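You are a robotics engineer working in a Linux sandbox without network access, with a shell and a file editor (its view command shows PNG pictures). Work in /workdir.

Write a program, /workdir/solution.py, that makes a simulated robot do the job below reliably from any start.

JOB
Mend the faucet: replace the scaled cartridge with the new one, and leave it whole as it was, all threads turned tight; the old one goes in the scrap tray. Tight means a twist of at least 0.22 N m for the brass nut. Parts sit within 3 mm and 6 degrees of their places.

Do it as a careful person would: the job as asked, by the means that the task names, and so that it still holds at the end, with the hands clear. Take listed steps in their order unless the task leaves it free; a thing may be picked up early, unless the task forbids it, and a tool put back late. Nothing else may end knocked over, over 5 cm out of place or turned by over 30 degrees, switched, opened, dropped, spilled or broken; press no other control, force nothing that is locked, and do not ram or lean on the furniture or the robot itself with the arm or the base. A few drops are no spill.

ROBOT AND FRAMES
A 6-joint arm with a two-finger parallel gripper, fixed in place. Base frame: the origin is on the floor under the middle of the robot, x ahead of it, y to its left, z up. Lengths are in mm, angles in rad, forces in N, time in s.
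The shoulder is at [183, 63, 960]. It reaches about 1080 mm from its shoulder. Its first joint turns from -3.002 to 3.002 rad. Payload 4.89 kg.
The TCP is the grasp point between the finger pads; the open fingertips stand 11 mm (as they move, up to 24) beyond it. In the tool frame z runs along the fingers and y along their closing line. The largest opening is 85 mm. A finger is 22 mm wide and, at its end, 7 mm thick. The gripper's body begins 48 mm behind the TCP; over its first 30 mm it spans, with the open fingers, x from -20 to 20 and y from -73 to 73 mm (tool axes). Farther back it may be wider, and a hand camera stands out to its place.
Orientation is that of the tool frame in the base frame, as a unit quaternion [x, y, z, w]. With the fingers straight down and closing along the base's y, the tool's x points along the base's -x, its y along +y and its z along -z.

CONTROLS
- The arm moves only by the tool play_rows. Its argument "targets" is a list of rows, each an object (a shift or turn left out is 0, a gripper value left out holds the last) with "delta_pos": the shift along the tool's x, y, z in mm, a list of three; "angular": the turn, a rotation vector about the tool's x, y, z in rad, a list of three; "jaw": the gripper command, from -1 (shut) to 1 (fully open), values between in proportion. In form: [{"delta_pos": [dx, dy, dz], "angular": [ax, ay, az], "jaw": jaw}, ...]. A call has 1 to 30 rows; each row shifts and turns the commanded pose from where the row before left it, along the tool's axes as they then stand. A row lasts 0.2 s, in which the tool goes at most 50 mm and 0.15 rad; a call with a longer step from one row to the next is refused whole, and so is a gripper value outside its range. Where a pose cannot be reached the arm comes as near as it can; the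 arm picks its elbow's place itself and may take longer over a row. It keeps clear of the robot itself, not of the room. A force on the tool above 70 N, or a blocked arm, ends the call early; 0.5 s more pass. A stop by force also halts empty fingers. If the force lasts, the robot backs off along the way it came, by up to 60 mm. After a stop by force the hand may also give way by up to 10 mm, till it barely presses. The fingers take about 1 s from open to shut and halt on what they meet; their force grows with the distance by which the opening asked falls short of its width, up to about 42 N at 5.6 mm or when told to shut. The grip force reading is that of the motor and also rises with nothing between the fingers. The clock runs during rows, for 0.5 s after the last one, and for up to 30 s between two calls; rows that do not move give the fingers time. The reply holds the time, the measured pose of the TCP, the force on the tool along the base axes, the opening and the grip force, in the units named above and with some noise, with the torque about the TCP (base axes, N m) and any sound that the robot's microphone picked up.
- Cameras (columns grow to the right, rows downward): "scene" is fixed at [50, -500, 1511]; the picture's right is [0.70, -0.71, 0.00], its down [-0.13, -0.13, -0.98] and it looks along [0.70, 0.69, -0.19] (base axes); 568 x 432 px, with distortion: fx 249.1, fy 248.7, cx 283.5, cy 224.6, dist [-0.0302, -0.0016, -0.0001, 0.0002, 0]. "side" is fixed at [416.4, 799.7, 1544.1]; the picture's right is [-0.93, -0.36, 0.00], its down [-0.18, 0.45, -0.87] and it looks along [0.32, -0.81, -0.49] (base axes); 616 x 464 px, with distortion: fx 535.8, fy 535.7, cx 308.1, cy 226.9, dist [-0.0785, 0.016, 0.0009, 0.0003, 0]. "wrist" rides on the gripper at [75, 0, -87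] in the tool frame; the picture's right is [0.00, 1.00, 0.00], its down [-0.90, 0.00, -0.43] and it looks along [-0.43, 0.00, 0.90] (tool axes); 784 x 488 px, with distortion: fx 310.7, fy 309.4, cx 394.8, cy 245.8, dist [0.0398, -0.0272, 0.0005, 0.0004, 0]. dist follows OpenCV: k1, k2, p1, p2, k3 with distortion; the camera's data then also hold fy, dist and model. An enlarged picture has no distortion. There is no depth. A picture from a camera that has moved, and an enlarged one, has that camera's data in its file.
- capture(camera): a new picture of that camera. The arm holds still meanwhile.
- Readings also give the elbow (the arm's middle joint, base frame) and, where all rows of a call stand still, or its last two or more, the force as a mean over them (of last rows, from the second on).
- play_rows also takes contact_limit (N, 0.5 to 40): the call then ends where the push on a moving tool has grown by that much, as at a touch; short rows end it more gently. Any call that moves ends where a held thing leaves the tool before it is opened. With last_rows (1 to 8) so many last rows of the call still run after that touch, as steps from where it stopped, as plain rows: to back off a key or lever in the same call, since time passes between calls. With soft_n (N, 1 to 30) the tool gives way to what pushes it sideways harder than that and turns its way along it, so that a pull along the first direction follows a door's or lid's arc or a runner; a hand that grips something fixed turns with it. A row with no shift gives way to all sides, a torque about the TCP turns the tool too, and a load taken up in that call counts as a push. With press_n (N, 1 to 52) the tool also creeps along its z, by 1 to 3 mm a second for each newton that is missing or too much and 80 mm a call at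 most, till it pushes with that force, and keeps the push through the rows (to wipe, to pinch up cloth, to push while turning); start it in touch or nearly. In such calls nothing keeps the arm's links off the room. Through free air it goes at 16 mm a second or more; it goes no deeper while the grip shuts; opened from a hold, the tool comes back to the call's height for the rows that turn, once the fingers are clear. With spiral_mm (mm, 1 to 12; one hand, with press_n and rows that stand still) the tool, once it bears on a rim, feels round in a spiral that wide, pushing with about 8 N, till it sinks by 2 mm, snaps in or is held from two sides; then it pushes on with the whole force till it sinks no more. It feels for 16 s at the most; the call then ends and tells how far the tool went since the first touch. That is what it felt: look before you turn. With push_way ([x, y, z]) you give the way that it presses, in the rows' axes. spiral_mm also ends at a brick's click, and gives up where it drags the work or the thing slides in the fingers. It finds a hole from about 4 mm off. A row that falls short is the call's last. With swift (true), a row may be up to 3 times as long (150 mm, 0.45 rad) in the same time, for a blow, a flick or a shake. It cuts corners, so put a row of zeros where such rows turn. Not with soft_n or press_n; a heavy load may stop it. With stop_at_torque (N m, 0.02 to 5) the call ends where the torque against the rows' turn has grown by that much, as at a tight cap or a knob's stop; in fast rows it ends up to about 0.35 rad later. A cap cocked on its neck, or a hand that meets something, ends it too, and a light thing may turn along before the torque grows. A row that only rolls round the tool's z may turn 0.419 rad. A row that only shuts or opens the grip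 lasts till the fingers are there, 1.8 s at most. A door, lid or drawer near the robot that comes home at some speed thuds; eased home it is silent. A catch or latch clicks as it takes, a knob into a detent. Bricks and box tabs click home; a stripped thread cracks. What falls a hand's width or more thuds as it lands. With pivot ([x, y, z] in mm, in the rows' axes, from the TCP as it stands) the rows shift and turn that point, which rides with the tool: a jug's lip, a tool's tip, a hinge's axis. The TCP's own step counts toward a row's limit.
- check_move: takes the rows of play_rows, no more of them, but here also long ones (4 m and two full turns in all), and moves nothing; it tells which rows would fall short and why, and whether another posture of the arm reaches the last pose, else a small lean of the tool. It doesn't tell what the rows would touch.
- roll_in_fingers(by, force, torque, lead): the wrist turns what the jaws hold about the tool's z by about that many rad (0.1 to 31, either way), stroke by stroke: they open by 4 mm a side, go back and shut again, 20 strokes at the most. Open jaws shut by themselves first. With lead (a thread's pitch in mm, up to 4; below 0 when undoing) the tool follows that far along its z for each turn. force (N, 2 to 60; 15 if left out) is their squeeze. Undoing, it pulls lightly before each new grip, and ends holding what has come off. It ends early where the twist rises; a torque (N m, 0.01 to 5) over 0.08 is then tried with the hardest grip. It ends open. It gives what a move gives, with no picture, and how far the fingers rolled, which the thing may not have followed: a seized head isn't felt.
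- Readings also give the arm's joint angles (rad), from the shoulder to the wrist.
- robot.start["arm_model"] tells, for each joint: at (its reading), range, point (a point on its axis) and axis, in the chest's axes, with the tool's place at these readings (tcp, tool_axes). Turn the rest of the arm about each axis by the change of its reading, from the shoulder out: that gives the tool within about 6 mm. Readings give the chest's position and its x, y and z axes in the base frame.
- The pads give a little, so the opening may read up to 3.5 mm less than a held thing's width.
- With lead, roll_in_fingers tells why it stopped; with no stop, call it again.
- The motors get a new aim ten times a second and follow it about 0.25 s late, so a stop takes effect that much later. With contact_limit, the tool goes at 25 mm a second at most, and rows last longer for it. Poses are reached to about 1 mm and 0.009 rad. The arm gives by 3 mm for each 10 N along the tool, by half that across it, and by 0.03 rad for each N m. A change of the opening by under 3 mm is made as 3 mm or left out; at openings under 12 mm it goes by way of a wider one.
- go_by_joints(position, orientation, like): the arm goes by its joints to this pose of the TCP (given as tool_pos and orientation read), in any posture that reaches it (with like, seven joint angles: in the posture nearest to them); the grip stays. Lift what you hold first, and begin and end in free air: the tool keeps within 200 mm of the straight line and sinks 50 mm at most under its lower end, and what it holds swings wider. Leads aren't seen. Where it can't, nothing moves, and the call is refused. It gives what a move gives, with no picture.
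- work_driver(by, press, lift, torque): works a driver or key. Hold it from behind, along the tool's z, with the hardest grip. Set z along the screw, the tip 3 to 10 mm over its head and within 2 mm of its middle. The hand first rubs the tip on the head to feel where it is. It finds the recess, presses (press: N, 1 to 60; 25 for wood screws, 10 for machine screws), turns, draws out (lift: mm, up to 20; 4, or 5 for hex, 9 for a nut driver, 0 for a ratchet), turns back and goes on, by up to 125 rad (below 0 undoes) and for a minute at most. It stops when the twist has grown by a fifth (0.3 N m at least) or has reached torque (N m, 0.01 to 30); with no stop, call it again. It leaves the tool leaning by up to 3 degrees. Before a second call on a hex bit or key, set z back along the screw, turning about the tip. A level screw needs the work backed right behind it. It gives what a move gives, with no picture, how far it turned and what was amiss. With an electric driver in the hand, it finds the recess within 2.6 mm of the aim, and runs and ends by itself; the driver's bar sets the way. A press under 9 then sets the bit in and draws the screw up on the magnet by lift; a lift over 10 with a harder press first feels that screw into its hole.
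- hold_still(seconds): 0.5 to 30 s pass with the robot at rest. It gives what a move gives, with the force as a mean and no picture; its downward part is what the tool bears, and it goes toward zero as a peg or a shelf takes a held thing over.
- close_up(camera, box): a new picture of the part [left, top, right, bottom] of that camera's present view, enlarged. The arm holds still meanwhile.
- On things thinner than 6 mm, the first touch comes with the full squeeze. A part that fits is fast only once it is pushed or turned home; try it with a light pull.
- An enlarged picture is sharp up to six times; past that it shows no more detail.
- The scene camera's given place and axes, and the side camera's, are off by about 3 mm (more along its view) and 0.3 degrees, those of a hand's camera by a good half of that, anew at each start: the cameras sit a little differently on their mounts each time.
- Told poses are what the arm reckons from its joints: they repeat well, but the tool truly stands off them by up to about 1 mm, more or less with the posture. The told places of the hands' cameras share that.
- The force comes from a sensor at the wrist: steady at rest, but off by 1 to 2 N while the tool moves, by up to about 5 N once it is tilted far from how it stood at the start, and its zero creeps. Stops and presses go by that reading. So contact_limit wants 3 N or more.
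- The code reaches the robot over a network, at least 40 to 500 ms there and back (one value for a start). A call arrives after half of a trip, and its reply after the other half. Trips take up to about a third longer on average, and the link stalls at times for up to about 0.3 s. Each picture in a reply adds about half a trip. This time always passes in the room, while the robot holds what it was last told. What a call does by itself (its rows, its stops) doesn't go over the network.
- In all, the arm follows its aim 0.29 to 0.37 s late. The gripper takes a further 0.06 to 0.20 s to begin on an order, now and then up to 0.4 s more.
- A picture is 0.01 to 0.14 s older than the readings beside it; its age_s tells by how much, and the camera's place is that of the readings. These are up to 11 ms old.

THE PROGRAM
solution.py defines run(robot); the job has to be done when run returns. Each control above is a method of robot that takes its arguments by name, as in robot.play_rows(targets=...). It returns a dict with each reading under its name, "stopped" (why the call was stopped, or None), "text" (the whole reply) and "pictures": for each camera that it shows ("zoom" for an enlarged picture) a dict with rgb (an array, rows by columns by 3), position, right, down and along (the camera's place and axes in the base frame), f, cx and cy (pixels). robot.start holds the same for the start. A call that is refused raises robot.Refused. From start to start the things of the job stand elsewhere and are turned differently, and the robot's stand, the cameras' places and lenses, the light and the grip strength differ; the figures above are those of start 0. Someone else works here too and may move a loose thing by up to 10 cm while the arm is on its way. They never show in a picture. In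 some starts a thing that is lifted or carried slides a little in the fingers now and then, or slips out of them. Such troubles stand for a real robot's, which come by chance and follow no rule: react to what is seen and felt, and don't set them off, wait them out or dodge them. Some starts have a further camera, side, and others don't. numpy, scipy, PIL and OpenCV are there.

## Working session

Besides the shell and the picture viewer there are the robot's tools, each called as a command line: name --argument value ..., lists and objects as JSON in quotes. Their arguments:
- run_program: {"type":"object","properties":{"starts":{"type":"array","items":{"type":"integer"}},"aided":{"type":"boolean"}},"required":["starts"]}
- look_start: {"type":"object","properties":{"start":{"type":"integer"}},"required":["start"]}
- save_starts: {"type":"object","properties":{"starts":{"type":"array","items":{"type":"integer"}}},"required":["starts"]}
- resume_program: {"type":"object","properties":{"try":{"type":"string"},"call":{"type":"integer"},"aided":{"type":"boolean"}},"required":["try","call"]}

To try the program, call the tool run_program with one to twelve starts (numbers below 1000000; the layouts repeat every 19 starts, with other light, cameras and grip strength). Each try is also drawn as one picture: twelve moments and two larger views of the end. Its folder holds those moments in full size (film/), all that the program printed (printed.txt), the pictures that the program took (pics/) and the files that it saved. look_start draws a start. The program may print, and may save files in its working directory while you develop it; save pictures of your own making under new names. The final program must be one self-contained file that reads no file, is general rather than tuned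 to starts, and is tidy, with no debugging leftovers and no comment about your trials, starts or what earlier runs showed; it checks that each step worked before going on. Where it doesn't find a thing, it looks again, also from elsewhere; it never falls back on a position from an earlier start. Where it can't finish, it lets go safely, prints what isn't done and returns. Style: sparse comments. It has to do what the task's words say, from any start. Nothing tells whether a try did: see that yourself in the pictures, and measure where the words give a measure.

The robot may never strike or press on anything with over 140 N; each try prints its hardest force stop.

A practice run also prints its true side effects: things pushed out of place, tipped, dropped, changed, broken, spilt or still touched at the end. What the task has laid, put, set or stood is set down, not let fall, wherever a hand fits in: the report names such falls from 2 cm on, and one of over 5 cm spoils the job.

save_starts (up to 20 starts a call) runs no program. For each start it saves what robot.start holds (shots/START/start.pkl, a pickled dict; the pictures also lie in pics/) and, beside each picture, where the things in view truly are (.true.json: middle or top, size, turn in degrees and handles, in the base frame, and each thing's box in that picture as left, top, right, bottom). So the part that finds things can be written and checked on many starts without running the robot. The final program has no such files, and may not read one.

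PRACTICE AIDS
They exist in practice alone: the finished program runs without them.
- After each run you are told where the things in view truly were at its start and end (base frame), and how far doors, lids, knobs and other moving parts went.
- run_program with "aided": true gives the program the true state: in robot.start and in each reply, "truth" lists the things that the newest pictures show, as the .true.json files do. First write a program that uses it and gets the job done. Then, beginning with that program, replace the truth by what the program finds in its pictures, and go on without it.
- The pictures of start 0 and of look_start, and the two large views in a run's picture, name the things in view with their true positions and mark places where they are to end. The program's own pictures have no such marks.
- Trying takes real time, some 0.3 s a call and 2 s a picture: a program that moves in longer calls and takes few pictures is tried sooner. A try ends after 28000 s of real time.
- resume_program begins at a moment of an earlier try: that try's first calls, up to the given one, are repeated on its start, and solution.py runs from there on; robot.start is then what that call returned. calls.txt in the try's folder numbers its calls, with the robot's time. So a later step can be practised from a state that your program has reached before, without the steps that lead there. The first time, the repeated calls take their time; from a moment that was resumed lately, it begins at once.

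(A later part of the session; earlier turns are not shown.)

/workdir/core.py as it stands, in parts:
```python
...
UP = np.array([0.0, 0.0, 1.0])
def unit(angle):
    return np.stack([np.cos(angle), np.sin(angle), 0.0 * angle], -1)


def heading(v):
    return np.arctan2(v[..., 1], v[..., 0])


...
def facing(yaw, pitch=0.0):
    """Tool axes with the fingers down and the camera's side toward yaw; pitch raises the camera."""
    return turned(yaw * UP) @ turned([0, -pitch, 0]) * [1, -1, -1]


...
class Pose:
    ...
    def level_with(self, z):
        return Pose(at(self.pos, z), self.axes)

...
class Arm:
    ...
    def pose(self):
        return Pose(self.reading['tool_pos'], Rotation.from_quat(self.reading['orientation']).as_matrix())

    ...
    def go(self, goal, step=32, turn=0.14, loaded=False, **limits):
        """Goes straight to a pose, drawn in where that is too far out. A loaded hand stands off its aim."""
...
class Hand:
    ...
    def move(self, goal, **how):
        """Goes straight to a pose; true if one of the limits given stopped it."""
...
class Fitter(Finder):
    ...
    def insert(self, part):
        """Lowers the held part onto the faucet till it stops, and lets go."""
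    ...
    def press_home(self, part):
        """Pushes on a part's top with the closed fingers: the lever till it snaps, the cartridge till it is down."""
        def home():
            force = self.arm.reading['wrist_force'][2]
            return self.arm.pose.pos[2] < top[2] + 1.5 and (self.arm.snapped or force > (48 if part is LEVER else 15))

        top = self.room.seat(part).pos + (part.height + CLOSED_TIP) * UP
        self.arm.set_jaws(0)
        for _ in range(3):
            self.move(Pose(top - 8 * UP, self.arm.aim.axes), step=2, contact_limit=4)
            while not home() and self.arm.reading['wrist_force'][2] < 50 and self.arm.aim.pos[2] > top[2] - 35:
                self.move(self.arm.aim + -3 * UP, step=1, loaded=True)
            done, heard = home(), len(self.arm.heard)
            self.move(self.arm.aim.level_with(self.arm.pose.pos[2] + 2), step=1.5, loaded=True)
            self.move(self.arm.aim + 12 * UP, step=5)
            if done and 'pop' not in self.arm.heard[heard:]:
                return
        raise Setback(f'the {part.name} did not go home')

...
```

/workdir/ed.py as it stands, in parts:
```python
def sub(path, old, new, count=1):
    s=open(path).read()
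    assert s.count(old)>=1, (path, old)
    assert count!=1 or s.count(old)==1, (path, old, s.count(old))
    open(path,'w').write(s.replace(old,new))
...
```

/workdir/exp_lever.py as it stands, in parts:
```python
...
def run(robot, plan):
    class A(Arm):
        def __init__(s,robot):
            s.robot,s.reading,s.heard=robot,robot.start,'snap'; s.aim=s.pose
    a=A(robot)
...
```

resume_program --try "runs/032_start117" --call 321

```text
start 117: the program ran to its end; ended at 1287 s after 482 calls; force stops 0; side effects: none; picture: runs/049_start117/film.png
truly, at the start (base frame, mm): new cartridge middle [721.0, 461.0, 917.0], turned -66.0 degrees; faucet dome middle [590.0, 492.0, 990.0], turned -45.0 degrees; faucet lever middle [566.0, 515.0, 1034.0], turned -45.0 degrees; scaled cartridge middle [590.0, 492.0, 995.0], turned -45.0 degrees; scrap tray top [357.0, 704.0, 884.0], turned 45.0 degrees
truly, at the end (base frame, mm): faucet dome middle [590.0, 491.0, 990.0], turned -45.0 degrees; faucet lever middle [561.0, 508.0, 1034.0], turned -32.0 degrees; scaled cartridge middle [364.0, 711.0, 921.0], turned -30.0 degrees; scrap tray top [357.0, 704.0, 884.0], turned 45.0 degrees; kitchen faucet middle [544.0, 537.0, 942.0], turned -46.0 degrees; toe kick panel middle [686.0, 658.0, 888.0], turned -45.0 degrees; left batten screw middle [837.0, 484.0, 910.0], slid to 22.0 (shut 0.0, open 22.0); charged battery gauge button middle [708.0, 772.0, 895.0], slid to -0.0 (shut 0.0, open 2.0); left cleat screw middle [917.0, 549.0, 932.0], slid to 0.0 (shut 0.0, open 22.0); scrap tray middle [357.0, 704.0, 894.0], turned 45.0 degrees; salvaged batten middle [912.0, 403.0, 899.0], turned -47.0 degrees; glue block middle [537.0,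 820.0, 897.0], turned -40.0 degrees; charged battery middle [740.0, 826.0, 906.0], turned -138.0 degrees; middle cleat screw middle [990.0, 481.0, 932.0], slid to 0.0 (shut 0.0, open 22.0); hanging cleat middle [990.0, 481.0, 899.0], turned -43.0 degrees
truly, parts that move: left batten screw slides from 0 (shut) to 22 (open) mm: 22 at the start, 22 to 22 on the way, 22 at the end; charged battery gauge button slides from 0 (shut) to 2 (open) mm: -0 at the start, -0 to -0 on the way, -0 at the end; left cleat screw slides from 0 (shut) to 22 (open) mm: 0 at the start, 0 to 0 on the way, 0 at the end; glue gun trigger slides from 0 (shut) to 12 (open) mm: -0 at the start, -0 to -0 on the way, -0 at the end; middle cleat screw slides from 0 (shut) to 22 (open) mm: 0 at the start, 0 to 0 on the way, 0 at the end

[589.3, 490.6, 1064.5] [-1.4, -0.3, 22.2] [-0.04, -0.06, 0.0] FAIL 
drag 0 [-1.6, 2.0, 4.8] [589.8, 490.0, 1064.4] [-3.3, 2.5, 22.3] [-0.05, 0.08, 0.02] OK pull -6
drag 90 [-2.1, -2.3, 4.4] [589.6, 491.6, 1064.9] [-4.0, -3.4, 20.0] [-0.14, 0.13, 0.02] OK pull -8
drag 180 [1.8, -2.1, 4.6] [588.5, 490.6, 1065.0] [1.5, -5.2, 20.2] [-0.08, -0.07, 0.02] OK pull -15
drag 270 [2.5, 0.9, 4.8] [588.3, 489.4, 1065.1] [2.0, 0.8, 19.3] [-0.02, -0.07, 0.01] OK pull -13
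[588.9, 490.2, 1065.1] [-0.3, -0.2, 20.5] [-0.02, -0.02, 0.0] OK pull -6
drag 0 [-2.2, 1.6, 3.8] [589.9, 489.5, 1065.1] [-4.5, -0.1, 18.5] [0.0, 0.05, 0.0] OK pull -13
drag 90 [-2.4, -2.5, 4.4] [589.5, 491.0, 1065.0] [-3.2, -4.7, 20.5] [-0.08, -0.05, 0.02] OK pull -6
drag 180 [1.4, -1.8, 5.3] [587.8, 490.4, 1065.0] [1.2, -4.9, 20.6] [-0.07, -0.07, 0.01] OK pull -6
drag 270 [1.4, 2.4, 6.0] [587.9, 489.3, 1065.0] [2.9, 3.3, 19.7] [0.11, -0.06, -0.01] OK pull -15
[589.2, 490.6, 1065.1] [0.2, 0.3, 20.6] [0.0, -0.01, -0.01] OK pull -7
drag 0 [-1.5, 1.9, 3.5] [590.0, 489.3, 1065.1] [-1.8, 3.0, 19.1] [0.05, -0.08, 0.0] OK pull -7
drag 90 [-1.8, -2.2, 4.3] [589.4, 490.6, 1065.1] [-5.3, -4.8, 19.7] [-0.16, 0.13, 0.01] OK pull -9
drag 180 [2.3, -1.4, 5.0] [588.7, 490.6, 1065.0] [3.0, -4.8, 19.6] [-0.14, 0.04, 0.01] OK pull -5
drag 270 [0.5, 1.8, 3.3] [587.6, 489.2, 1065.1] [0.7, 1.0, 18.4] [0.01, 0.02, 0.0] OK pull -15
[589.2, 490.1, 1064.9] [-1.9, -0.7, 20.4] [-0.07, -0.07, -0.01] OK pull -12
drag 0 [-2.0, 1.6, 3.1] [590.2, 489.3, 1065.2] [-1.3, 1.1, 18.9] [-0.06, -0.07, 0.01] OK pull -6
drag 90 [-1.3, -1.4, 3.0] [589.7, 491.1, 1065.2] [-3.4, -2.8, 18.7] [-0.01, 0.05, -0.02] OK pull -11
drag 180 [1.1, -1.8, 4.9] [588.4, 491.4, 1065.1] [2.2, -2.6, 20.5] [-0.02, -0.09, -0.03] OK pull -15
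drag 270 [2.2, 2.2, 4.9] [588.4, 489.3, 1065.1] [2.2, 3.2, 19.4] [0.1, -0.1, -0.01] OK
```

```bash
cd /workdir; head -3 runs/048_start117/calls.txt; grep -n capture runs/048_start117/calls.txt | tail -26 | head -12; tail -2 runs/048_start117/calls.txt
cat > solution.py <<'EOF'
import sys; sys.path.insert(0,'/workdir')
import exp_lever
def run(robot):
    exp_lever.run(robot,[None,None,0,90,180,270,None,None])
EOF
sed -i "s/s.robot,s.reading,s.heard=robot,robot.start,'snap'/s.robot,s.reading,s.heard=robot,robot.play_rows(targets=[{}]),'pop'/" exp_lever.py
```

```text
1 1.0 s play_rows
2 2.8 s play_rows
3 3.0 s capture
340:340 647.1 s capture
358:358 673.0 s capture
382:382 706.6 s capture
408:408 742.0 s capture
438:438 781.6 s capture
461:461 815.5 s capture
486:486 849.6 s capture
514:514 892.2 s capture
537:537 928.3 s capture
560:560 964.6 s capture
583:583 999.6 s capture
606:606 1035.2 s capture
927 1535.9 s play_rows
928 1536.0 s capture
```

resume_program --try "runs/048_start117" --call 583

```text
start 117: the program ran to its end; ended at 1194 s after 125 calls; force stops 0; side effects: none; picture: runs/050_start117/film.png
truly, at the start (base frame, mm): new cartridge middle [721.0, 461.0, 917.0], turned -66.0 degrees; faucet dome middle [590.0, 492.0, 990.0], turned -45.0 degrees; faucet lever middle [566.0, 515.0, 1034.0], turned -45.0 degrees; scaled cartridge middle [590.0, 492.0, 995.0], turned -45.0 degrees; scrap tray top [357.0, 704.0, 884.0], turned 45.0 degrees
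truly, at the end (base frame, mm): faucet dome middle [590.0, 490.0, 990.0], turned -46.0 degrees; faucet lever middle [556.0, 499.0, 1031.0], turned -14.0 degrees; scaled cartridge middle [364.0, 711.0, 921.0], turned -30.0 degrees; scrap tray top [357.0, 704.0, 884.0], turned 45.0 degrees; kitchen faucet middle [544.0, 537.0, 942.0], turned -46.0 degrees; toe kick panel middle [686.0, 658.0, 888.0], turned -45.0 degrees; left batten screw middle [837.0, 484.0, 910.0], slid to 22.0 (shut 0.0, open 22.0); charged battery gauge button middle [708.0, 772.0, 895.0], slid to -0.0 (shut 0.0, open 2.0); left cleat screw middle [917.0, 549.0, 932.0], slid to 0.0 (shut 0.0, open 22.0); scrap tray middle [357.0, 704.0, 894.0], turned 45.0 degrees; salvaged batten middle [912.0, 403.0, 899.0], turned -47.0 degrees; glue block middle [537.0, 820.0, 897.0], turned -40.0 degrees; charged battery middle [740.0, 826.0, 906.0], turned -138.0 degrees; middle cleat screw middle [990.0, 481.0, 932.0], slid to 0.0 (shut 0.0, open 22.0); hanging cleat middle [990.0, 481.0, 899.0], turned -43.0 degrees
truly, parts that move: left batten screw slides from 0 (shut) to 22 (open) mm: 22 at the start, 22 to 22 on the way, 22 at the end; charged battery gauge button slides from 0 (shut) to 2 (open) mm: -0 at the start, -0 to -0 on the way, -0 at the end; left cleat screw slides from 0 (shut) to 22 (open) mm: 0 at the start, 0 to 0 on the way, 0 at the end; glue gun trigger slides from 0 (shut) to 12 (open) mm: -0 at the start, -0 to -0 on the way, -0 at the end; middle cleat screw slides from 0 (shut) to 22 (open) mm: 0 at the start, 0 to 0 on the way, 0 at the end

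[588.8, 490.5, 1064.2] [-2.2, -1.7, 49.2] [-0.05, 0.17, -0.01] FAIL 
[589.0, 490.4, 1064.3] [-3.7, -1.0, 48.9] [-0.11, 0.06, 0.01] FAIL 
drag 0 [-1.4, 1.0, 2.9] [589.9, 489.3, 1064.3] [-5.9, -1.8, 47.6] [-0.07, 0.14, -0.04] FAIL 
drag 90 [-2.0, -2.3, 4.5] [590.0, 491.8, 1064.4] [-6.3, -4.1, 50.6] [-0.12, 0.05, -0.02] FAIL 
drag 180 [2.1, -2.9, 4.7] [587.7, 491.6, 1064.2] [-0.3, -5.2, 49.7] [-0.02, 0.01, 0.02] FAIL 
drag 270 [2.3, 2.0, 5.0] [588.0, 489.5, 1064.4] [0.8, 1.9, 48.5] [0.05, -0.03, 0.0] FAIL 
[589.2, 490.7, 1064.2] [-3.4, -1.1, 49.7] [-0.09, 0.05, -0.05] FAIL 
[588.9, 490.6, 1064.2] [-2.4, -2.2, 49.0] [0.01, 0.12, -0.02] FAIL
```

```bash
cd /workdir; cat > exp_lever.py <<'EOF'
import numpy as np
from core import *
def run(robot, first, size):
    class A(Arm):
        def __init__(s,robot):
            s.robot,s.reading,s.heard=robot,robot.start,'snap'; s.aim=s.pose
    a=A(robot)
    F=lambda: a.reading['wrist_force'][2]
    axes=facing(heading(a.pose.axes[:,0])); c=np.array([589.0,490.7,0])
    P=lambda z,d=0*UP: Pose(c+z*UP+d,axes)
    a.go(a.aim+30*UP)
    for k in range(6):
        a.go(P(1057),step=2,contact_limit=4)
        while not a.snapped and F()<45: a.go(a.aim+(size*unit(first+2.4*k)-3*UP),step=1,loaded=True)
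        print(a.reading['wrist_force'],end=' ')
        a.go(a.aim.level_with(a.pose.pos[2]+2),step=1.5,loaded=True); a.go(a.aim+12*UP,step=5)
        print('OK' if a.snapped else 'FAIL')
        if a.snapped: break
EOF
printf "import sys; sys.path.insert(0,'/workdir')\nimport exp_lever\ndef run(robot): exp_lever.run(robot,0.0,1.0)\n" > solution.py
```

```text
(no output)
```

resume_program --try "runs/032_start117" --call 321

```text
start 117: the program ran to its end; ended at 631 s after 7 calls; force stops 0; side effects: none; picture: runs/051_start117/film.png
truly, at the start (base frame, mm): new cartridge middle [721.0, 461.0, 917.0], turned -66.0 degrees; faucet dome middle [590.0, 492.0, 990.0], turned -45.0 degrees; faucet lever middle [566.0, 515.0, 1034.0], turned -45.0 degrees; scaled cartridge middle [590.0, 492.0, 995.0], turned -45.0 degrees; scrap tray top [357.0, 704.0, 884.0], turned 45.0 degrees
truly, at the end (base frame, mm): faucet dome middle [590.0, 491.0, 990.0], turned -45.0 degrees; faucet lever middle [566.0, 515.0, 1034.0], turned -45.0 degrees; scaled cartridge middle [364.0, 711.0, 921.0], turned -30.0 degrees; scrap tray top [357.0, 704.0, 884.0], turned 45.0 degrees; kitchen faucet middle [544.0, 537.0, 942.0], turned -45.0 degrees; toe kick panel middle [686.0, 658.0, 888.0], turned -45.0 degrees; left batten screw middle [837.0, 484.0, 910.0], slid to 22.0 (shut 0.0, open 22.0); charged battery gauge button middle [708.0, 772.0, 895.0], slid to -0.0 (shut 0.0, open 2.0); left cleat screw middle [917.0, 549.0, 932.0], slid to 0.0 (shut 0.0, open 22.0); scrap tray middle [357.0, 704.0, 894.0], turned 45.0 degrees; salvaged batten middle [912.0, 403.0, 899.0], turned -47.0 degrees; glue block middle [537.0, 820.0, 897.0],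 turned -40.0 degrees; charged battery middle [740.0, 826.0, 906.0], turned -138.0 degrees; middle cleat screw middle [990.0, 481.0, 932.0], slid to 0.0 (shut 0.0, open 22.0); hanging cleat middle [990.0, 481.0, 899.0], turned -43.0 degrees; glue gun trigger middle [961.0, 738.0, 1015.0], slid to -0.0 (shut 0.0, open 12.0)
truly, parts that move: left batten screw slides from 0 (shut) to 22 (open) mm: 22 at the start, 22 to 22 on the way, 22 at the end; charged battery gauge button slides from 0 (shut) to 2 (open) mm: -0 at the start, -0 to -0 on the way, -0 at the end; left cleat screw slides from 0 (shut) to 22 (open) mm: 0 at the start, 0 to 0 on the way, 0 at the end; glue gun trigger slides from 0 (shut) to 12 (open) mm: -0 at the start, -0 to -0 on the way, -0 at the end; middle cleat screw slides from 0 (shut) to 22 (open) mm: 0 at the start, 0 to 0 on the way, 0 at the end
[-9.3, -1.7, 19.6] OK
```

```bash
cd /workdir; printf "import sys; sys.path.insert(0,'/workdir')\nimport exp_lever\ndef run(robot): exp_lever.run(robot,3.14,1.0)\n" > solution.py
```

```text
(no output)
```

resume_program --try "runs/032_start117" --call 321

```text
start 117: the program ran to its end; ended at 633 s after 8 calls; force stops 0; side effects: none; picture: runs/052_start117/film.png
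truly, at the start (base frame, mm): new cartridge middle [721.0, 461.0, 917.0], turned -66.0 degrees; faucet dome middle [590.0, 492.0, 990.0], turned -45.0 degrees; faucet lever middle [566.0, 515.0, 1034.0], turned -45.0 degrees; scaled cartridge middle [590.0, 492.0, 995.0], turned -45.0 degrees; scrap tray top [357.0, 704.0, 884.0], turned 45.0 degrees
truly, at the end (base frame, mm): faucet dome middle [590.0, 491.0, 990.0], turned -45.0 degrees; faucet lever middle [566.0, 515.0, 1034.0], turned -46.0 degrees; scaled cartridge middle [364.0, 711.0, 921.0], turned -30.0 degrees; scrap tray top [357.0, 704.0, 884.0], turned 45.0 degrees; kitchen faucet middle [544.0, 537.0, 942.0], turned -45.0 degrees; toe kick panel middle [686.0, 658.0, 888.0], turned -45.0 degrees; left batten screw middle [837.0, 484.0, 910.0], slid to 22.0 (shut 0.0, open 22.0); charged battery gauge button middle [708.0, 772.0, 895.0], slid to -0.0 (shut 0.0, open 2.0); scrap tray middle [357.0, 704.0, 894.0], turned 45.0 degrees; left cleat screw middle [917.0, 549.0, 932.0], slid to 0.0 (shut 0.0, open 22.0); glue block middle [537.0, 820.0, 897.0], turned -40.0 degrees; salvaged batten middle [912.0, 403.0, 899.0], turned -47.0 degrees; charged battery middle [740.0, 826.0, 906.0], turned -138.0 degrees; middle cleat screw middle [990.0, 481.0, 932.0], slid to 0.0 (shut 0.0, open 22.0); hanging cleat middle [990.0, 481.0, 899.0], turned -43.0 degrees
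truly, parts that move: left batten screw slides from 0 (shut) to 22 (open) mm: 22 at the start, 22 to 22 on the way, 22 at the end; charged battery gauge button slides from 0 (shut) to 2 (open) mm: -0 at the start, -0 to -0 on the way, -0 at the end; left cleat screw slides from 0 (shut) to 22 (open) mm: 0 at the start, 0 to 0 on the way, 0 at the end; glue gun trigger slides from 0 (shut) to 12 (open) mm: -0 at the start, -0 to -0 on the way, -0 at the end; middle cleat screw slides from 0 (shut) to 22 (open) mm: 0 at the start, 0 to 0 on the way, 0 at the end
[9.8, 0.9, 19.5] OK
```

```bash
cd /workdir; cat ed.py; python3 - <<'EOF'
from ed import *
sub(F,'''        for _ in range(3):
            self.move(Pose(top - 8 * UP, self.arm.aim.axes), step=2, contact_limit=4)
''','''        for again in range(5):
            self.move(Pose(top - 8 * UP, self.arm.aim.axes), step=2, contact_limit=4)
            if again:  # a sideways nudge lets it settle differently
                self.move(self.arm.aim + 3 * (unit(2.4 * again) - UP), step=1, loaded=True)
''')
EOF
sh mk.sh; cat mk.sh exp_fault.py harness.py st.py
```

```text
def sub(path, old, new, count=1):
    s=open(path).read()
    assert s.count(old)>=1, (path, old)
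    assert count!=1 or s.count(old)==1, (path, old, s.count(old))
    open(path,'w').write(s.replace(old,new))
def span(path, first, after, new):
    s=open(path).read(); i=s.index(first); j=s.index(after,i) if after else len(s)
    open(path,'w').write(s[:i]+new+s[j:])
A,B,C,D,E,F=[f'src/{n}.py' for n in 'a_geo b_vis c_det d_arm e_room f_job'.split()]
cat src/[a-z]_*.py > core.py
import harness
from harness import *
class Faulty:
    def __init__(s,r,p,most):
        s._r=r; s.start=r.start; s.Refused=r.Refused; s.p=p; s.left=most; s.jaw=1
        s.rng=np.random.default_rng(int(r.start['pictures']['wrist']['rgb'].astype(int).sum())%100000)
    def __getattr__(s,k): return getattr(s._r,k)
    def play_rows(s,targets,**kw):
        j=J[0]; top=STACK[-1] if STACK else ''
        if 'jaw' in targets[0]: s.jaw=targets[0]['jaw']
        moving='delta_pos' in targets[0]
        lift=moving and top.startswith('work_loose') and kw.get('contact_limit')==40
        carry=moving and j.held and not ('contact_limit' in kw and not top.startswith('pick'))
        near=apart(j.arm.pose.pos,j.room.faucet.pos)<30 if j.room else False
        if s.left and (lift or carry) and s.rng.random()<s.p*(1.5 if near or len(targets)>6 else 0.4):
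            s.left-=1; k=int(s.rng.integers(8*lift,len(targets)))
            rows=targets[:k]+[dict(targets[k],jaw=min(1,(j.arm.opening+3.5)/42.5-1))]+targets[k+1:k+3]
            log('INJECT',top,k,len(targets))
            r=s._r.play_rows(targets=rows[:30]); s._r.hold_still(seconds=0.6)
            r=dict(s._r.play_rows(targets=[{'jaw':s.jaw}])); r['stopped']='the held thing left the tool; the commanded pose is now the measured one'
            return r
        return s._r.play_rows(targets=targets,**kw)
def run(robot): harness.run(robot,lambda spy: core.run(Faulty(spy,0.2,6)))
import sys; sys.path.insert(0,'/workdir')
import core, numpy as np, pickle, functools, traceback, time
from core import *
np.set_printoptions(suppress=True,precision=1,linewidth=200)
LOG=open('log.txt','w'); DATA=[]; STACK=[]; J=[]
def log(*a): print('  '*len(STACK),*a,file=LOG,flush=True)
NAMES={'faucet lever':LEVER,'faucet dome':DOME,'brass nut':NUT,'scaled cartridge':OLD,'new cartridge':NEW}
def fmt(x):
    if isinstance(x,Part): return x.name
    if isinstance(x,Pose):
        return f'<{x.pos} tilt {np.degrees(x.tilt):.0f} yaw {np.degrees(heading(x.axes[:,0])):.1f}>' if x.pos.ndim==1 else '<poses>'
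    if isinstance(x,np.ndarray): return str(x) if x.size<7 else f'[{x.shape}]'
    if isinstance(x,(tuple,list)): return '('+', '.join(map(fmt,x[:4]))+')'
    if isinstance(x,float): return f'{x:.2f}'
    if isinstance(x,View): return 'view'
    return str(x)[:40]
class Spy:
    def __init__(s,r): s._r=r; s.start=r.start; s.Refused=r.Refused; s.truth={}; s.n=0
    def __getattr__(s,k):
        f=getattr(s._r,k)
        def call(**kw):
            s.n+=1; r=f(**kw)
            if 'tool_pos' in r and k=='play_rows':
                ex=[l[:70] for l in r['text'].split('\n') if l.startswith(('stopped','heard','mean f','row','note','felt','the ','It','it')) or 'reach' in l]
                o={a:b for a,b in kw.items() if a!='targets'}
                log(f"#{s.n} {len(kw['targets'])}r {o or ''} t={r['clock']} p={r['tool_pos']} F={r['wrist_force']} Tz={r['torque'][2]} op={r['opening']} gf={r['grasp_force']} j6={r['joint angles'][-1]}",ex or '')
                if 'spiral_mm' in kw: log(r['text'])
            T={t['name']:t for t in r.get('truth',[]) if 'centre' in t and 'size' in t}
            for n,t in T.items():
                o=s.truth.get(n)
                if n in NAMES and (o is None or np.abs(np.subtract(o['centre'],t['centre'])).max()>1 or abs(o['yaw']-t['yaw'])>1 or o['tilt']!=t['tilt']):
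                    log('     TRUE',n,t['centre'],'yaw',t['yaw'],'tilt',t['tilt'],t['foot_top_z'])
            s.truth.update(T)
            if r.get('pictures') and k in('capture','close_up'):
                j=J[0] if J else None
                DATA.append(dict(tag='/'.join(STACK),n=s.n,pic=list(r['pictures'].values())[0],truth=T,mount=j and j.arm.mount,
                   tool=j and (j.arm.pose.pos,j.arm.pose.axes),faucet=j and j.room and (j.room.faucet.pos,j.room.faucet.axes)))
                log(f'#{s.n} picture {len(DATA)-1}')
            return r
        return call
def trace(owner,name,method=True,quiet=False):
    f=getattr(owner,name)
    @functools.wraps(f)
    def g(*a,**k):
        if not quiet: log('>',name,*map(fmt,a[method:]))
        STACK.append(name+''.join(':'+x.name for x in a if isinstance(x,Part))); t=time.process_time()
        try: r=f(*a,**k)
        except Exception as e:
            STACK.pop(); log('!',name,repr(e)); raise
        STACK.pop()
        if r is not None and name!='look_twice': log('<',name,fmt(r),f'{time.process_time()-t:.1f}s')
        return r
    setattr(owner,name,g)
for n in 'survey measure_faucet find_tray inspect confirm look_twice search pick work_loose unscrew screw_on tighten put_down insert press_home remove scrap fit let_go check_hold release nudge'.split():
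    if hasattr(Fitter,n): trace(Fitter,n)
trace(Room,'choose_hold'); trace(core,'locate',False,True); trace(core,'locate_leaning',False,True); trace(Fitter,'study',True,True); trace(Room,'choose_rest',True,True); trace(core,'slab_motion',False,True); trace(core,'solve_mount',False,True); trace(core,'changed_spots',False,True)
_measure=core.measure
def measure2(*a):
    r=_measure(*a)
    log('  fit',fmt(r),'expected',fmt(J[0].held_pose) if J[0].held else '')
    return r
core.measure=measure2
_init=Fitter.__init__
def init(s,r): _init(s,r); J[:]=[s]
Fitter.__init__=init
def save():
    for e in DATA:
        if e['pic'] is not None and not isinstance(e['pic']['rgb'],bytes): e['pic']=dict(e['pic'])
    pickle.dump(DATA,open('data.pkl','wb'))
def run(robot,main=None):
    try: (main or core.run)(Spy(robot))
    except Exception: traceback.print_exc(file=sys.stdout)
    finally: save()
import re,sys,glob,numpy as np
np.set_printoptions(suppress=True,precision=1,linewidth=200)
def nums(s): return np.array([float(x) for x in re.findall(r'-?\d+\.?\d*',s)])
for d in sorted(glob.glob(f'runs/{sys.argv[1]}_*'),key=lambda d:int(d.split('start')[1])):
    L=open(d+'/log.txt').read()
    m=re.search(r'< measure_faucet <\[(.*?)\] tilt 0 yaw (.*?)>',L); f=nums(m[1]); yaw=np.radians(float(m[2]))
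    u=re.search(r'> unscrew(.*?)> put_down',L,re.S)
    out=''
    if u:
        R=[(nums(p),nums(F),float(j)) for p,F,j in re.findall(r'p=\[(.*?)\] F=\[(.*?)\] .* gf=[2-5]\d\.\d j6=(\S+)',u[1])]
        P=np.array([r[0] for r in R[:-2]]); F=np.array([r[1] for r in R[:-2]])
        e=(P.mean(0)-f)[:2]; b=np.arctan2(f[1],f[0]-60)
        rot=lambda e,a:np.array([e[0]*np.cos(a)+e[1]*np.sin(a),-e[0]*np.sin(a)+e[1]*np.cos(a)])
        out=f'contact-logo base {e} faucet {rot(e,yaw)} radial {rot(e,b)} Fmax {np.hypot(F[:,0],F[:,1]).max():.0f}'
    sc=[(n.split()[-1][:3],s) for n,s in re.findall(r'> inspect ([a-z ]+)\n(?:.*\n)*?\s+fit \((\S+),',L)]
    print(d[5:],f[2],out,' '.join(a+b[1:] for a,b in sc),'spiral' if 'spiral_mm' in L else '')
```

```bash
cd /workdir; cat src/b_vis.py src/c_det.py
```

```text
class View:
    def __init__(self, picture, mount):
        self.rgb = picture['rgb']
        self.f = np.array([picture['f'], picture.get('fy', picture['f'])])
        self.c = np.array([picture['cx'], picture['cy']])
        if 'dist' in picture:
            matrix = np.array([[self.f[0], 0, self.c[0]], [0, self.f[1], self.c[1]], [0, 0, 1]])
            self.rgb = cv2.undistort(self.rgb, matrix, np.array(picture['dist'], float))
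        self.told = Pose(picture['position'], np.column_stack([picture['right'], picture['down'], picture['along']]))
        self.screens = []
        self.remount(mount)

    def remount(self, mount):
        self.pose = self.told * Pose(mount[:3], turned(mount[3:]))

    def pixel(self, points):
        v = self.pose.local(points)
        return self.c + self.f * v[..., :2] / np.maximum(v[..., 2:], 1)

    def point(self, pixel, z):
        v = (np.asarray(pixel) - self.c) / self.f
        ray = np.concatenate([v, np.ones_like(v[..., :1])], -1) @ self.pose.axes.T
        return self.pose.pos + ray * (z - self.pose.pos[2]) / np.minimum(ray[..., 2:], -1e-3)

    def scale(self, points):
        return self.f[0] / self.pose.local(points)[..., 2]

    def flat(self, grid):
        """The picture spread over a grid of points, and which of them it shows clear of the fingers."""
        pixels = self.pixel(grid).astype(np.float32)
        shown = (pixels > 3).all(-1) & (pixels < np.subtract(self.rgb.shape[1::-1], 4)).all(-1)
        return cv2.remap(self.rgb, pixels, None, cv2.INTER_LINEAR), shown & (pixels[..., 1] < self.c[1] + 0.14 * self.f[1])

    @cached_property
    def tensor(self):
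        image = cv2.GaussianBlur(np.log(self.rgb.astype(np.float32) + 20), (0, 0), 1.3)
        gx, gy = cv2.Sobel(image, -1, 1, 0), cv2.Sobel(image, -1, 0, 1)
        tensor = np.dstack([(gx * gx).sum(2), (gx * gy).sum(2), (gy * gy).sum(2)])
        tensor /= np.clip(np.percentile(tensor[..., 0] + tensor[..., 2], 30), 5e-4, 1e-2)
        energy = tensor[..., :1] + tensor[..., 2:]
        # Edges amid the slab's speckles count for little.
        amid = speckle(tensor / (1 + energy / 30), int(self.f[0] / 22) | 1) > 2.5
        return tensor + 0.2 * energy * amid[..., None] * np.float32([1, 0, 1])

    @cached_property
    def nearness(self):
        """For 12 directions, how near each pixel is to an edge that has this normal."""
        maps = [cv2.GaussianBlur(edge_quality(self.tensor, unit(k * np.pi / 12))[1].astype(np.float32), (0, 0), 1) for k in range(12)]
        maps = [cv2.GaussianBlur(cv2.dilate(m, np.ones((5, 5))), (0, 0), 2.5) for m in maps]
        return np.pad([(m - 0.7 * cv2.blur(m, (51, 51)))[1:-1, 1:-1] for m in maps], ((0, 0), (1, 1), (1, 1)))


def speckle(tensor, window):
    """How much the surroundings of each pixel vary in every direction."""
    xx, xy, yy = np.moveaxis(cv2.blur(tensor, (window, window)), -1, 0)
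    return cv2.erode((xx + yy) / 2 - np.hypot((xx - yy) / 2, xy), np.ones((window + 6, window + 6)))


def edge_quality(tensor, normals):
    """Gradient strength along the normals, and how much it is like an edge (0 to 1)."""
    xx, xy, yy = np.moveaxis(tensor, -1, 0)
    nx, ny = normals[..., 0], normals[..., 1]
    across = np.maximum(xx * nx * nx + 2 * xy * nx * ny + yy * ny * ny, 0)
    return np.sqrt(across), across / (across + 12 * np.abs(xx + yy - across) + 8)


def match(view, points, normals, tolerance):
    """For each point: the offset (mm) of the likeliest edge along its normal, and how good that edge is."""
    scale = view.scale(points)[:, None]
    reach = min(np.ceil(2.5 * tolerance * abs(scale.mean())) + 1, 80)
    steps = np.arange(-reach, reach + 1)
    pixels = (view.pixel(points)[:, None] + steps[:, None] * normals[:, None]).astype(np.float32)
    strength, quality = edge_quality(cv2.remap(view.tensor, pixels, None, cv2.INTER_LINEAR), normals[:, None])
    left, mid, right = strength[:, :-2], strength[:, 1:-1], strength[:, 2:]
    offset = (steps[1:-1] + np.clip((right - left) / np.maximum(4 * mid - 2 * left - 2 * right, 1e-6), -0.5, 0.5)) / scale
    merit = quality[:, 1:-1] * (mid > left) * (mid >= right) * np.exp(-0.5 * (offset / tolerance) ** 2)
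    pick = np.arange(len(points)), np.argmax(merit * mid ** 0.3, 1)
    return offset[pick], merit[pick]


def refine(part, views, pose, slack, tolerances=(2, 1.4, 1, 0.7, 0.5, 0.4, 0.3, 0.3)):
    """Pulls a pose onto the edges in the views and scores it. slack: the shifts and turns to expect (6 x 6)."""
    drift = 0.4 * (len(views) > 1)
    moved = np.zeros(6 + 2 * len(views))
    for tolerance in tolerances:
        found = []
        centre = pose.place(part.middle)
        for k, view in enumerate(views):
            own, sideways = slice(6 + 2 * k, 8 + 2 * k), drift * view.pose.axes[:, :2]
            points, normals = part.outline(view, pose + sideways @ moved[own])
            offset, merit = match(view, points, normals, tolerance)
            v = view.pose.local(points)
            way = np.column_stack([normals, -(normals * v[:, :2]).sum(1) / v[:, 2]]) @ view.pose.axes.T
            row = np.zeros((len(points), len(moved)))
            row[:, :6], row[:, own] = np.hstack([way, np.cross(points - centre, way)]) @ slack, way @ sideways
            found.append((row, offset, merit, normals))
        rows, gaps, merits, normals = (np.concatenate(column) for column in zip(*found))
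        weighed = rows.T * merits / (2 * tolerance) ** 2
        step = np.linalg.solve(weighed @ rows + np.eye(len(moved)), weighed @ gaps - moved)
        moved += step
        shift, turn = np.split(slack @ step[:6], 2)
        pose = part.centred(turned(turn) @ pose.axes, centre + shift)
    weakest = np.linalg.eigvals(np.linalg.solve(normals.T @ normals + np.eye(2), normals.T * merits @ normals)).real.min()
    return (merits.mean() + weakest) / 2 - 0.004 * moved[6:] @ moved[6:], pose


def scan(part, views, pose, shifts):
    """The shift that lays the outline best on the edges in the views: its score and the shifted pose."""
    scores = 0
    for view in views:
        points, normals = part.outline(view, pose)
        some = np.linspace(0, len(points) - 1, 70).astype(int)
        bins = np.round(np.arctan2(normals[some, 1], normals[some, 0]) / np.pi * 12).astype(int) % 12
        v = np.float32(view.pose.local(points[some])) + np.float32(shifts @ view.pose.axes)[:, None]
        x, y = (np.clip(view.c[k] + 0.5 + view.f[k] * v[..., k] / v[..., 2], 0, view.rgb.shape[1 - k] - 1).astype(int) for k in (0, 1))
        scores = scores + view.nearness[bins, y, x].mean(1)
    return scores.max(), pose + shifts[scores.argmax()]


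def square(half, step):
    return lattice(*[np.arange(-half, half + 1, step)] * 2).reshape(-1, 3)


def best(scored, count=1):
    return sorted(scored, key=lambda entry: -entry[0])[:count]


RESTING = np.diag([4, 4, 0.3, 0.004, 0.004, 0.15])
SEATED = np.diag([1, 1, 2, 0.02, 0.02, 0.15])
FREE = np.diag([4, 4, 4, 0.15, 0.15, 0.15])
GRIPPED = np.diag([1.5, 0.2, 4, 0.02, 0.03, 0.02])
SLID = np.diag([4, 0.2, 4, 0.01, 0.12, 0.12])


def polish(part, views, doubt, scored, count, slack=FREE):
    """Refines the likeliest of some scored poses, best first. doubt(pose) tells how much counts against a pose."""
    def weighed(scored):
        return [(score - doubt(pose), pose) for score, pose in scored]

    return best(weighed(refine(part, views, pose, slack) for _, pose in best(weighed(scored), count)), count)


def locate(part, views, doubt, spot, levels):
    """Score and pose of the part, however it lies within about 45 mm of the spot. It is likeliest to rest on a level."""
    resting, free = [], []
    for first in views:
        rough = [scan(part, [first], part.resting(axes, spot), square(45, 2.5)) for axes in part.attitudes()]
        kept = []
        for _, pose in best(rough, len(rough)):
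            if sum(abs(pose.tilt - other.tilt) < 0.5 for other in kept) < 5:
                kept.append(pose)
        for pose in kept:
            ray = pose.place(part.middle) - first.pose.pos
            ray /= ray[2]
            resting += [scan(part, views, pose + (level - spot[2]) * ray, square(4, 2)) for level in levels]
            free.append(scan(part, views, pose, np.vstack([square(2, 2) + rise * ray for rise in np.arange(-30, 45, 1.5)])))
    improve = partial(polish, part, views, doubt)
    resting = improve(resting, 10, RESTING)
    free = improve(improve(free, 10) + improve(resting, 2), 3)
    return free[0] if free[0][0] > resting[0][0] + 0.14 else resting[0]


def locate_leaning(part, views, doubt, spot):
    """Like locate, but slower and for any attitude: the part may lean on something or hang from it."""
    ways = [turned(yaw * UP) @ turned([0, tilt, 0]) for tilt in np.arange(0, 3.1, 0.22)
            for yaw in np.linspace(0, 2 * np.pi, 1 + int(28 * np.sin(tilt)), endpoint=False)]
    shifts = np.vstack([square(45, 3) + rise * UP for rise in np.arange(-12, 49, 3)])
    rough = [scan(part.hub, views, part.centred(axes, spot + 12 * UP), shifts) for axes in ways]
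    hubs = polish(part.hub, views, doubt, rough, 30)[:8]
    spun = [scan(part, views, pose.spun(spin), square(2, 2)) for _, pose in hubs for spin in np.arange(0, part.period, 0.07)]
    return polish(part, views, doubt, polish(part, views, doubt, spun, 10), 3)[0]


def blobs(mask, least):
    """The pixels of each patch in a mask, largest first."""
    _, labels, stats, _ = cv2.connectedComponentsWithStats(mask.astype(np.uint8))
    order = 1 + np.argsort(-stats[1:, 4])
    return [np.argwhere(labels == k)[:, ::-1] for k in order[:40] if stats[k, 4] >= least]


def tones(rgb, blur=0.8):
    return np.moveaxis(np.log(cv2.GaussianBlur(rgb.astype(np.float32), (0, 0), blur) + 8), 2, 0)


def is_red(r, g, b):
    return (r - g > 0.65) & (g - b < 0.45 * (r - g))


def is_blue(r, g, b):
    return b - r > 0.2


def find_slab(view, z):
    """The most speckled place in the view: the granite slab under the faucet."""
    grid = lattice(*[np.arange(-500, 500, 2)] * 2) + view.point([view.c[0], 0.7 * view.c[1]], z)
    rgb, shown = view.flat(grid)
    grey = tones(rgb, 0.3).mean(0)
    gx, gy = cv2.Sobel(grey, -1, 1, 0), cv2.Sobel(grey, -1, 0, 1)
    xx, xy, yy = (cv2.blur(m, (9, 9)) for m in (gx * gx, gx * gy, gy * gy))
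    speckle = cv2.erode(((xx + yy) / 2 - np.hypot((xx - yy) / 2, xy)) * shown, np.ones((17, 17)))
    return grid[speckle >= 0.3 * speckle.max()].mean(0)


def find_logo(view, expected, within=160):
    """The pixels at the middles of the blue and the red mark on the lever, which is about the expected point."""
    colours, pairs = tones(view.rgb), []
    for blue, red in product(blobs(is_blue(*colours), 12), blobs(is_red(*colours), 12)):
        size = np.sqrt((len(red) + len(blue)) / 2)
        odd = abs(np.log(len(red) / len(blue))) + 2 * abs(np.log((apart(red.mean(0), blue.mean(0)) + 1e-3) / size))
        if odd < 0.9 and 3.5 < size / view.scale(expected) < 10 and apart(view.point(red.mean(0), expected[2]), expected) < within:
            pairs.append((-odd, np.array([blue.mean(0), red.mean(0)])))
    return best(pairs)[0][1] if pairs else None


def measure(part, view, starts, slack):
    """Score and pose of a part in a close view. An upright lever's heading is read from its logo."""
    score, pose = best(refine(part, [view], start, slack) for start in starts)[0]
    if not part.handle or pose.tilt > 0.3:
        return score, pose
    top = pose.place(part.height * UP)
    pixels = find_logo(view, top, 12)
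    if pixels is None:
        return 0, pose
    blue, red = pose.local(view.point(pixels, top[2]))
    return score, pose.spun(heading(red - blue) - np.pi / 2)


def measure_held(part, view, pose, tool):
    """Score and pose of a part in the fingers, which may have slid or turned there from the pose given."""
    frame, middle = np.kron(np.eye(2), tool.axes), pose.place(part.middle)
    shifts = square(14, 1)[:, [0, 2, 1]] @ tool.axes.T
    turns = [turned(tool.axes @ turn) for turn in 0.1 * square(3, 1)[:, [2, 0, 1]]]
    rough = [scan(part, [view], part.centred(turn @ pose.axes, middle), shifts) for turn in turns]
    near = measure(part, view, [pose + -slide * UP for slide in (0, 4, 8, 12)], frame @ GRIPPED)
    far = measure(part, view, [start for _, start in best(rough, 20)], frame @ SLID)
    return far if far[0] > near[0] + 0.07 else near


def solve_mount(sights, guess, top=None):
    """From sights of the logo: the camera's offset on its mount, the logo's place and the lever's heading."""
    def misfit(q):
        side = 3.34 * unit(q[9] + np.pi / 2)
        out = [q[:3] / 1.5, q[3:6] / 0.003, [] if top is None else [(q[8] - top) / 0.2]]
        for view, pixels in sights:
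            view.remount(q[:6])
            out.append((view.pixel(np.array([q[6:9] - side, q[6:9] + side])) - pixels).ravel() / view.f[0] / 0.0008)
        return np.concatenate(out)

    fit = least_squares(misfit, np.r_[np.zeros(6), guess], x_scale=[1] * 3 + [0.005] * 3 + [1] * 3 + [0.1], loss='soft_l1')
    return fit.x[:6], fit.x[6:9], fit.x[9]


def find_tray(view, bench):
    """The pose of the red tray, with x along its length."""
    for pixels in blobs(is_red(*tones(view.rgb)), 500)[:3]:
        centre, sides, angle = cv2.minAreaRect(np.float32(view.point(pixels, bench + 17)[:, :2]))
        if 155 < max(sides) < 215 and 110 < min(sides) < 165:
            return Pose(at(centre, bench), turned(np.radians(angle + 90 * (sides[1] > sides[0])) * UP))
    return None


def blue_spots(view, bench):
    return [view.point(pixels.mean(0), bench + 17) for pixels in blobs(is_blue(*tones(view.rgb)), 60)]


def blue_body(part, view, pose):
    x, y = np.clip(view.pixel(pose.place(12 * UP + square(6, 3))), 0, np.subtract(view.rgb.shape[1::-1], 1)).astype(int).T
    return is_blue(*tones(view.rgb[None, y, x])).mean() > 0.3


def changed_spots(before, after, grid):
    """The places on the grid where two views from one pose differ."""
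    (old, shown), (new, _) = before.flat(grid), after.flat(grid)
    old, new = np.moveaxis(tones(old, 0.6), 0, 2), np.moveaxis(tones(new, 0.6), 0, 2)
    new = new - np.median((new - old)[shown], 0)
    near = np.ones((3, 3))
    excess = np.maximum(new - cv2.dilate(old, near), cv2.erode(old, near) - new).clip(0, 0.3).max(2) * shown
    excess, spots = cv2.GaussianBlur(excess, (0, 0), 6), []
    while excess.max() > 0.03 and len(spots) < 12:
        spots.append(grid[np.unravel_index(excess.argmax(), excess.shape)])
        excess[np.linalg.norm(grid - spots[-1], axis=2) < 45] = 0
    return spots


def slab_marks(view, faucet):
    """The speckles on the slab's top that show in a view: where they are in the faucet's frame, and their descriptors."""
    grid = lattice(np.arange(-160, 220, 0.5), np.arange(-160, 160, 0.5), SLAB)
    rgb, shown = view.flat(faucet.place(grid))
    keys, descriptors = cv2.SIFT_create(2500).detectAndCompute(cv2.cvtColor(rgb, cv2.COLOR_RGB2GRAY), shown.astype(np.uint8))
    return np.float32([key.pt for key in keys]).reshape(-1, 2) * 0.5 - 160, descriptors


def slab_motion(reference, marks):
    """The slab's shift and turn in the faucet's frame since the reference was taken, or None if it is not recognised."""
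    if min(len(reference[0]), len(marks[0])) < 30:
        return None
    pairs = [a for a, b in cv2.BFMatcher().knnMatch(reference[1], marks[1], k=2) if a.distance < 0.75 * b.distance]
    old, new = reference[0][[a.queryIdx for a in pairs]], marks[0][[a.trainIdx for a in pairs]]
    on_slab = (np.abs(old - [30, 0]) < [97, 62]).all(1)
    if on_slab.sum() < 30:
        return None
    matrix, agree = cv2.estimateAffinePartial2D(old[on_slab], new[on_slab], ransacReprojThreshold=0.7)
    return Pose(at(matrix[:, 2], 0), turned(heading(matrix[:, 0]) * UP)) if agree.sum() >= 25 else None


SLAB = 38.5
```

```bash
cd /workdir; python3 -c "import core"; printf "import sys; sys.path.insert(0,'/workdir')\nfrom exp_fault import run\n" > solution.py
```

```text
(no output)
```

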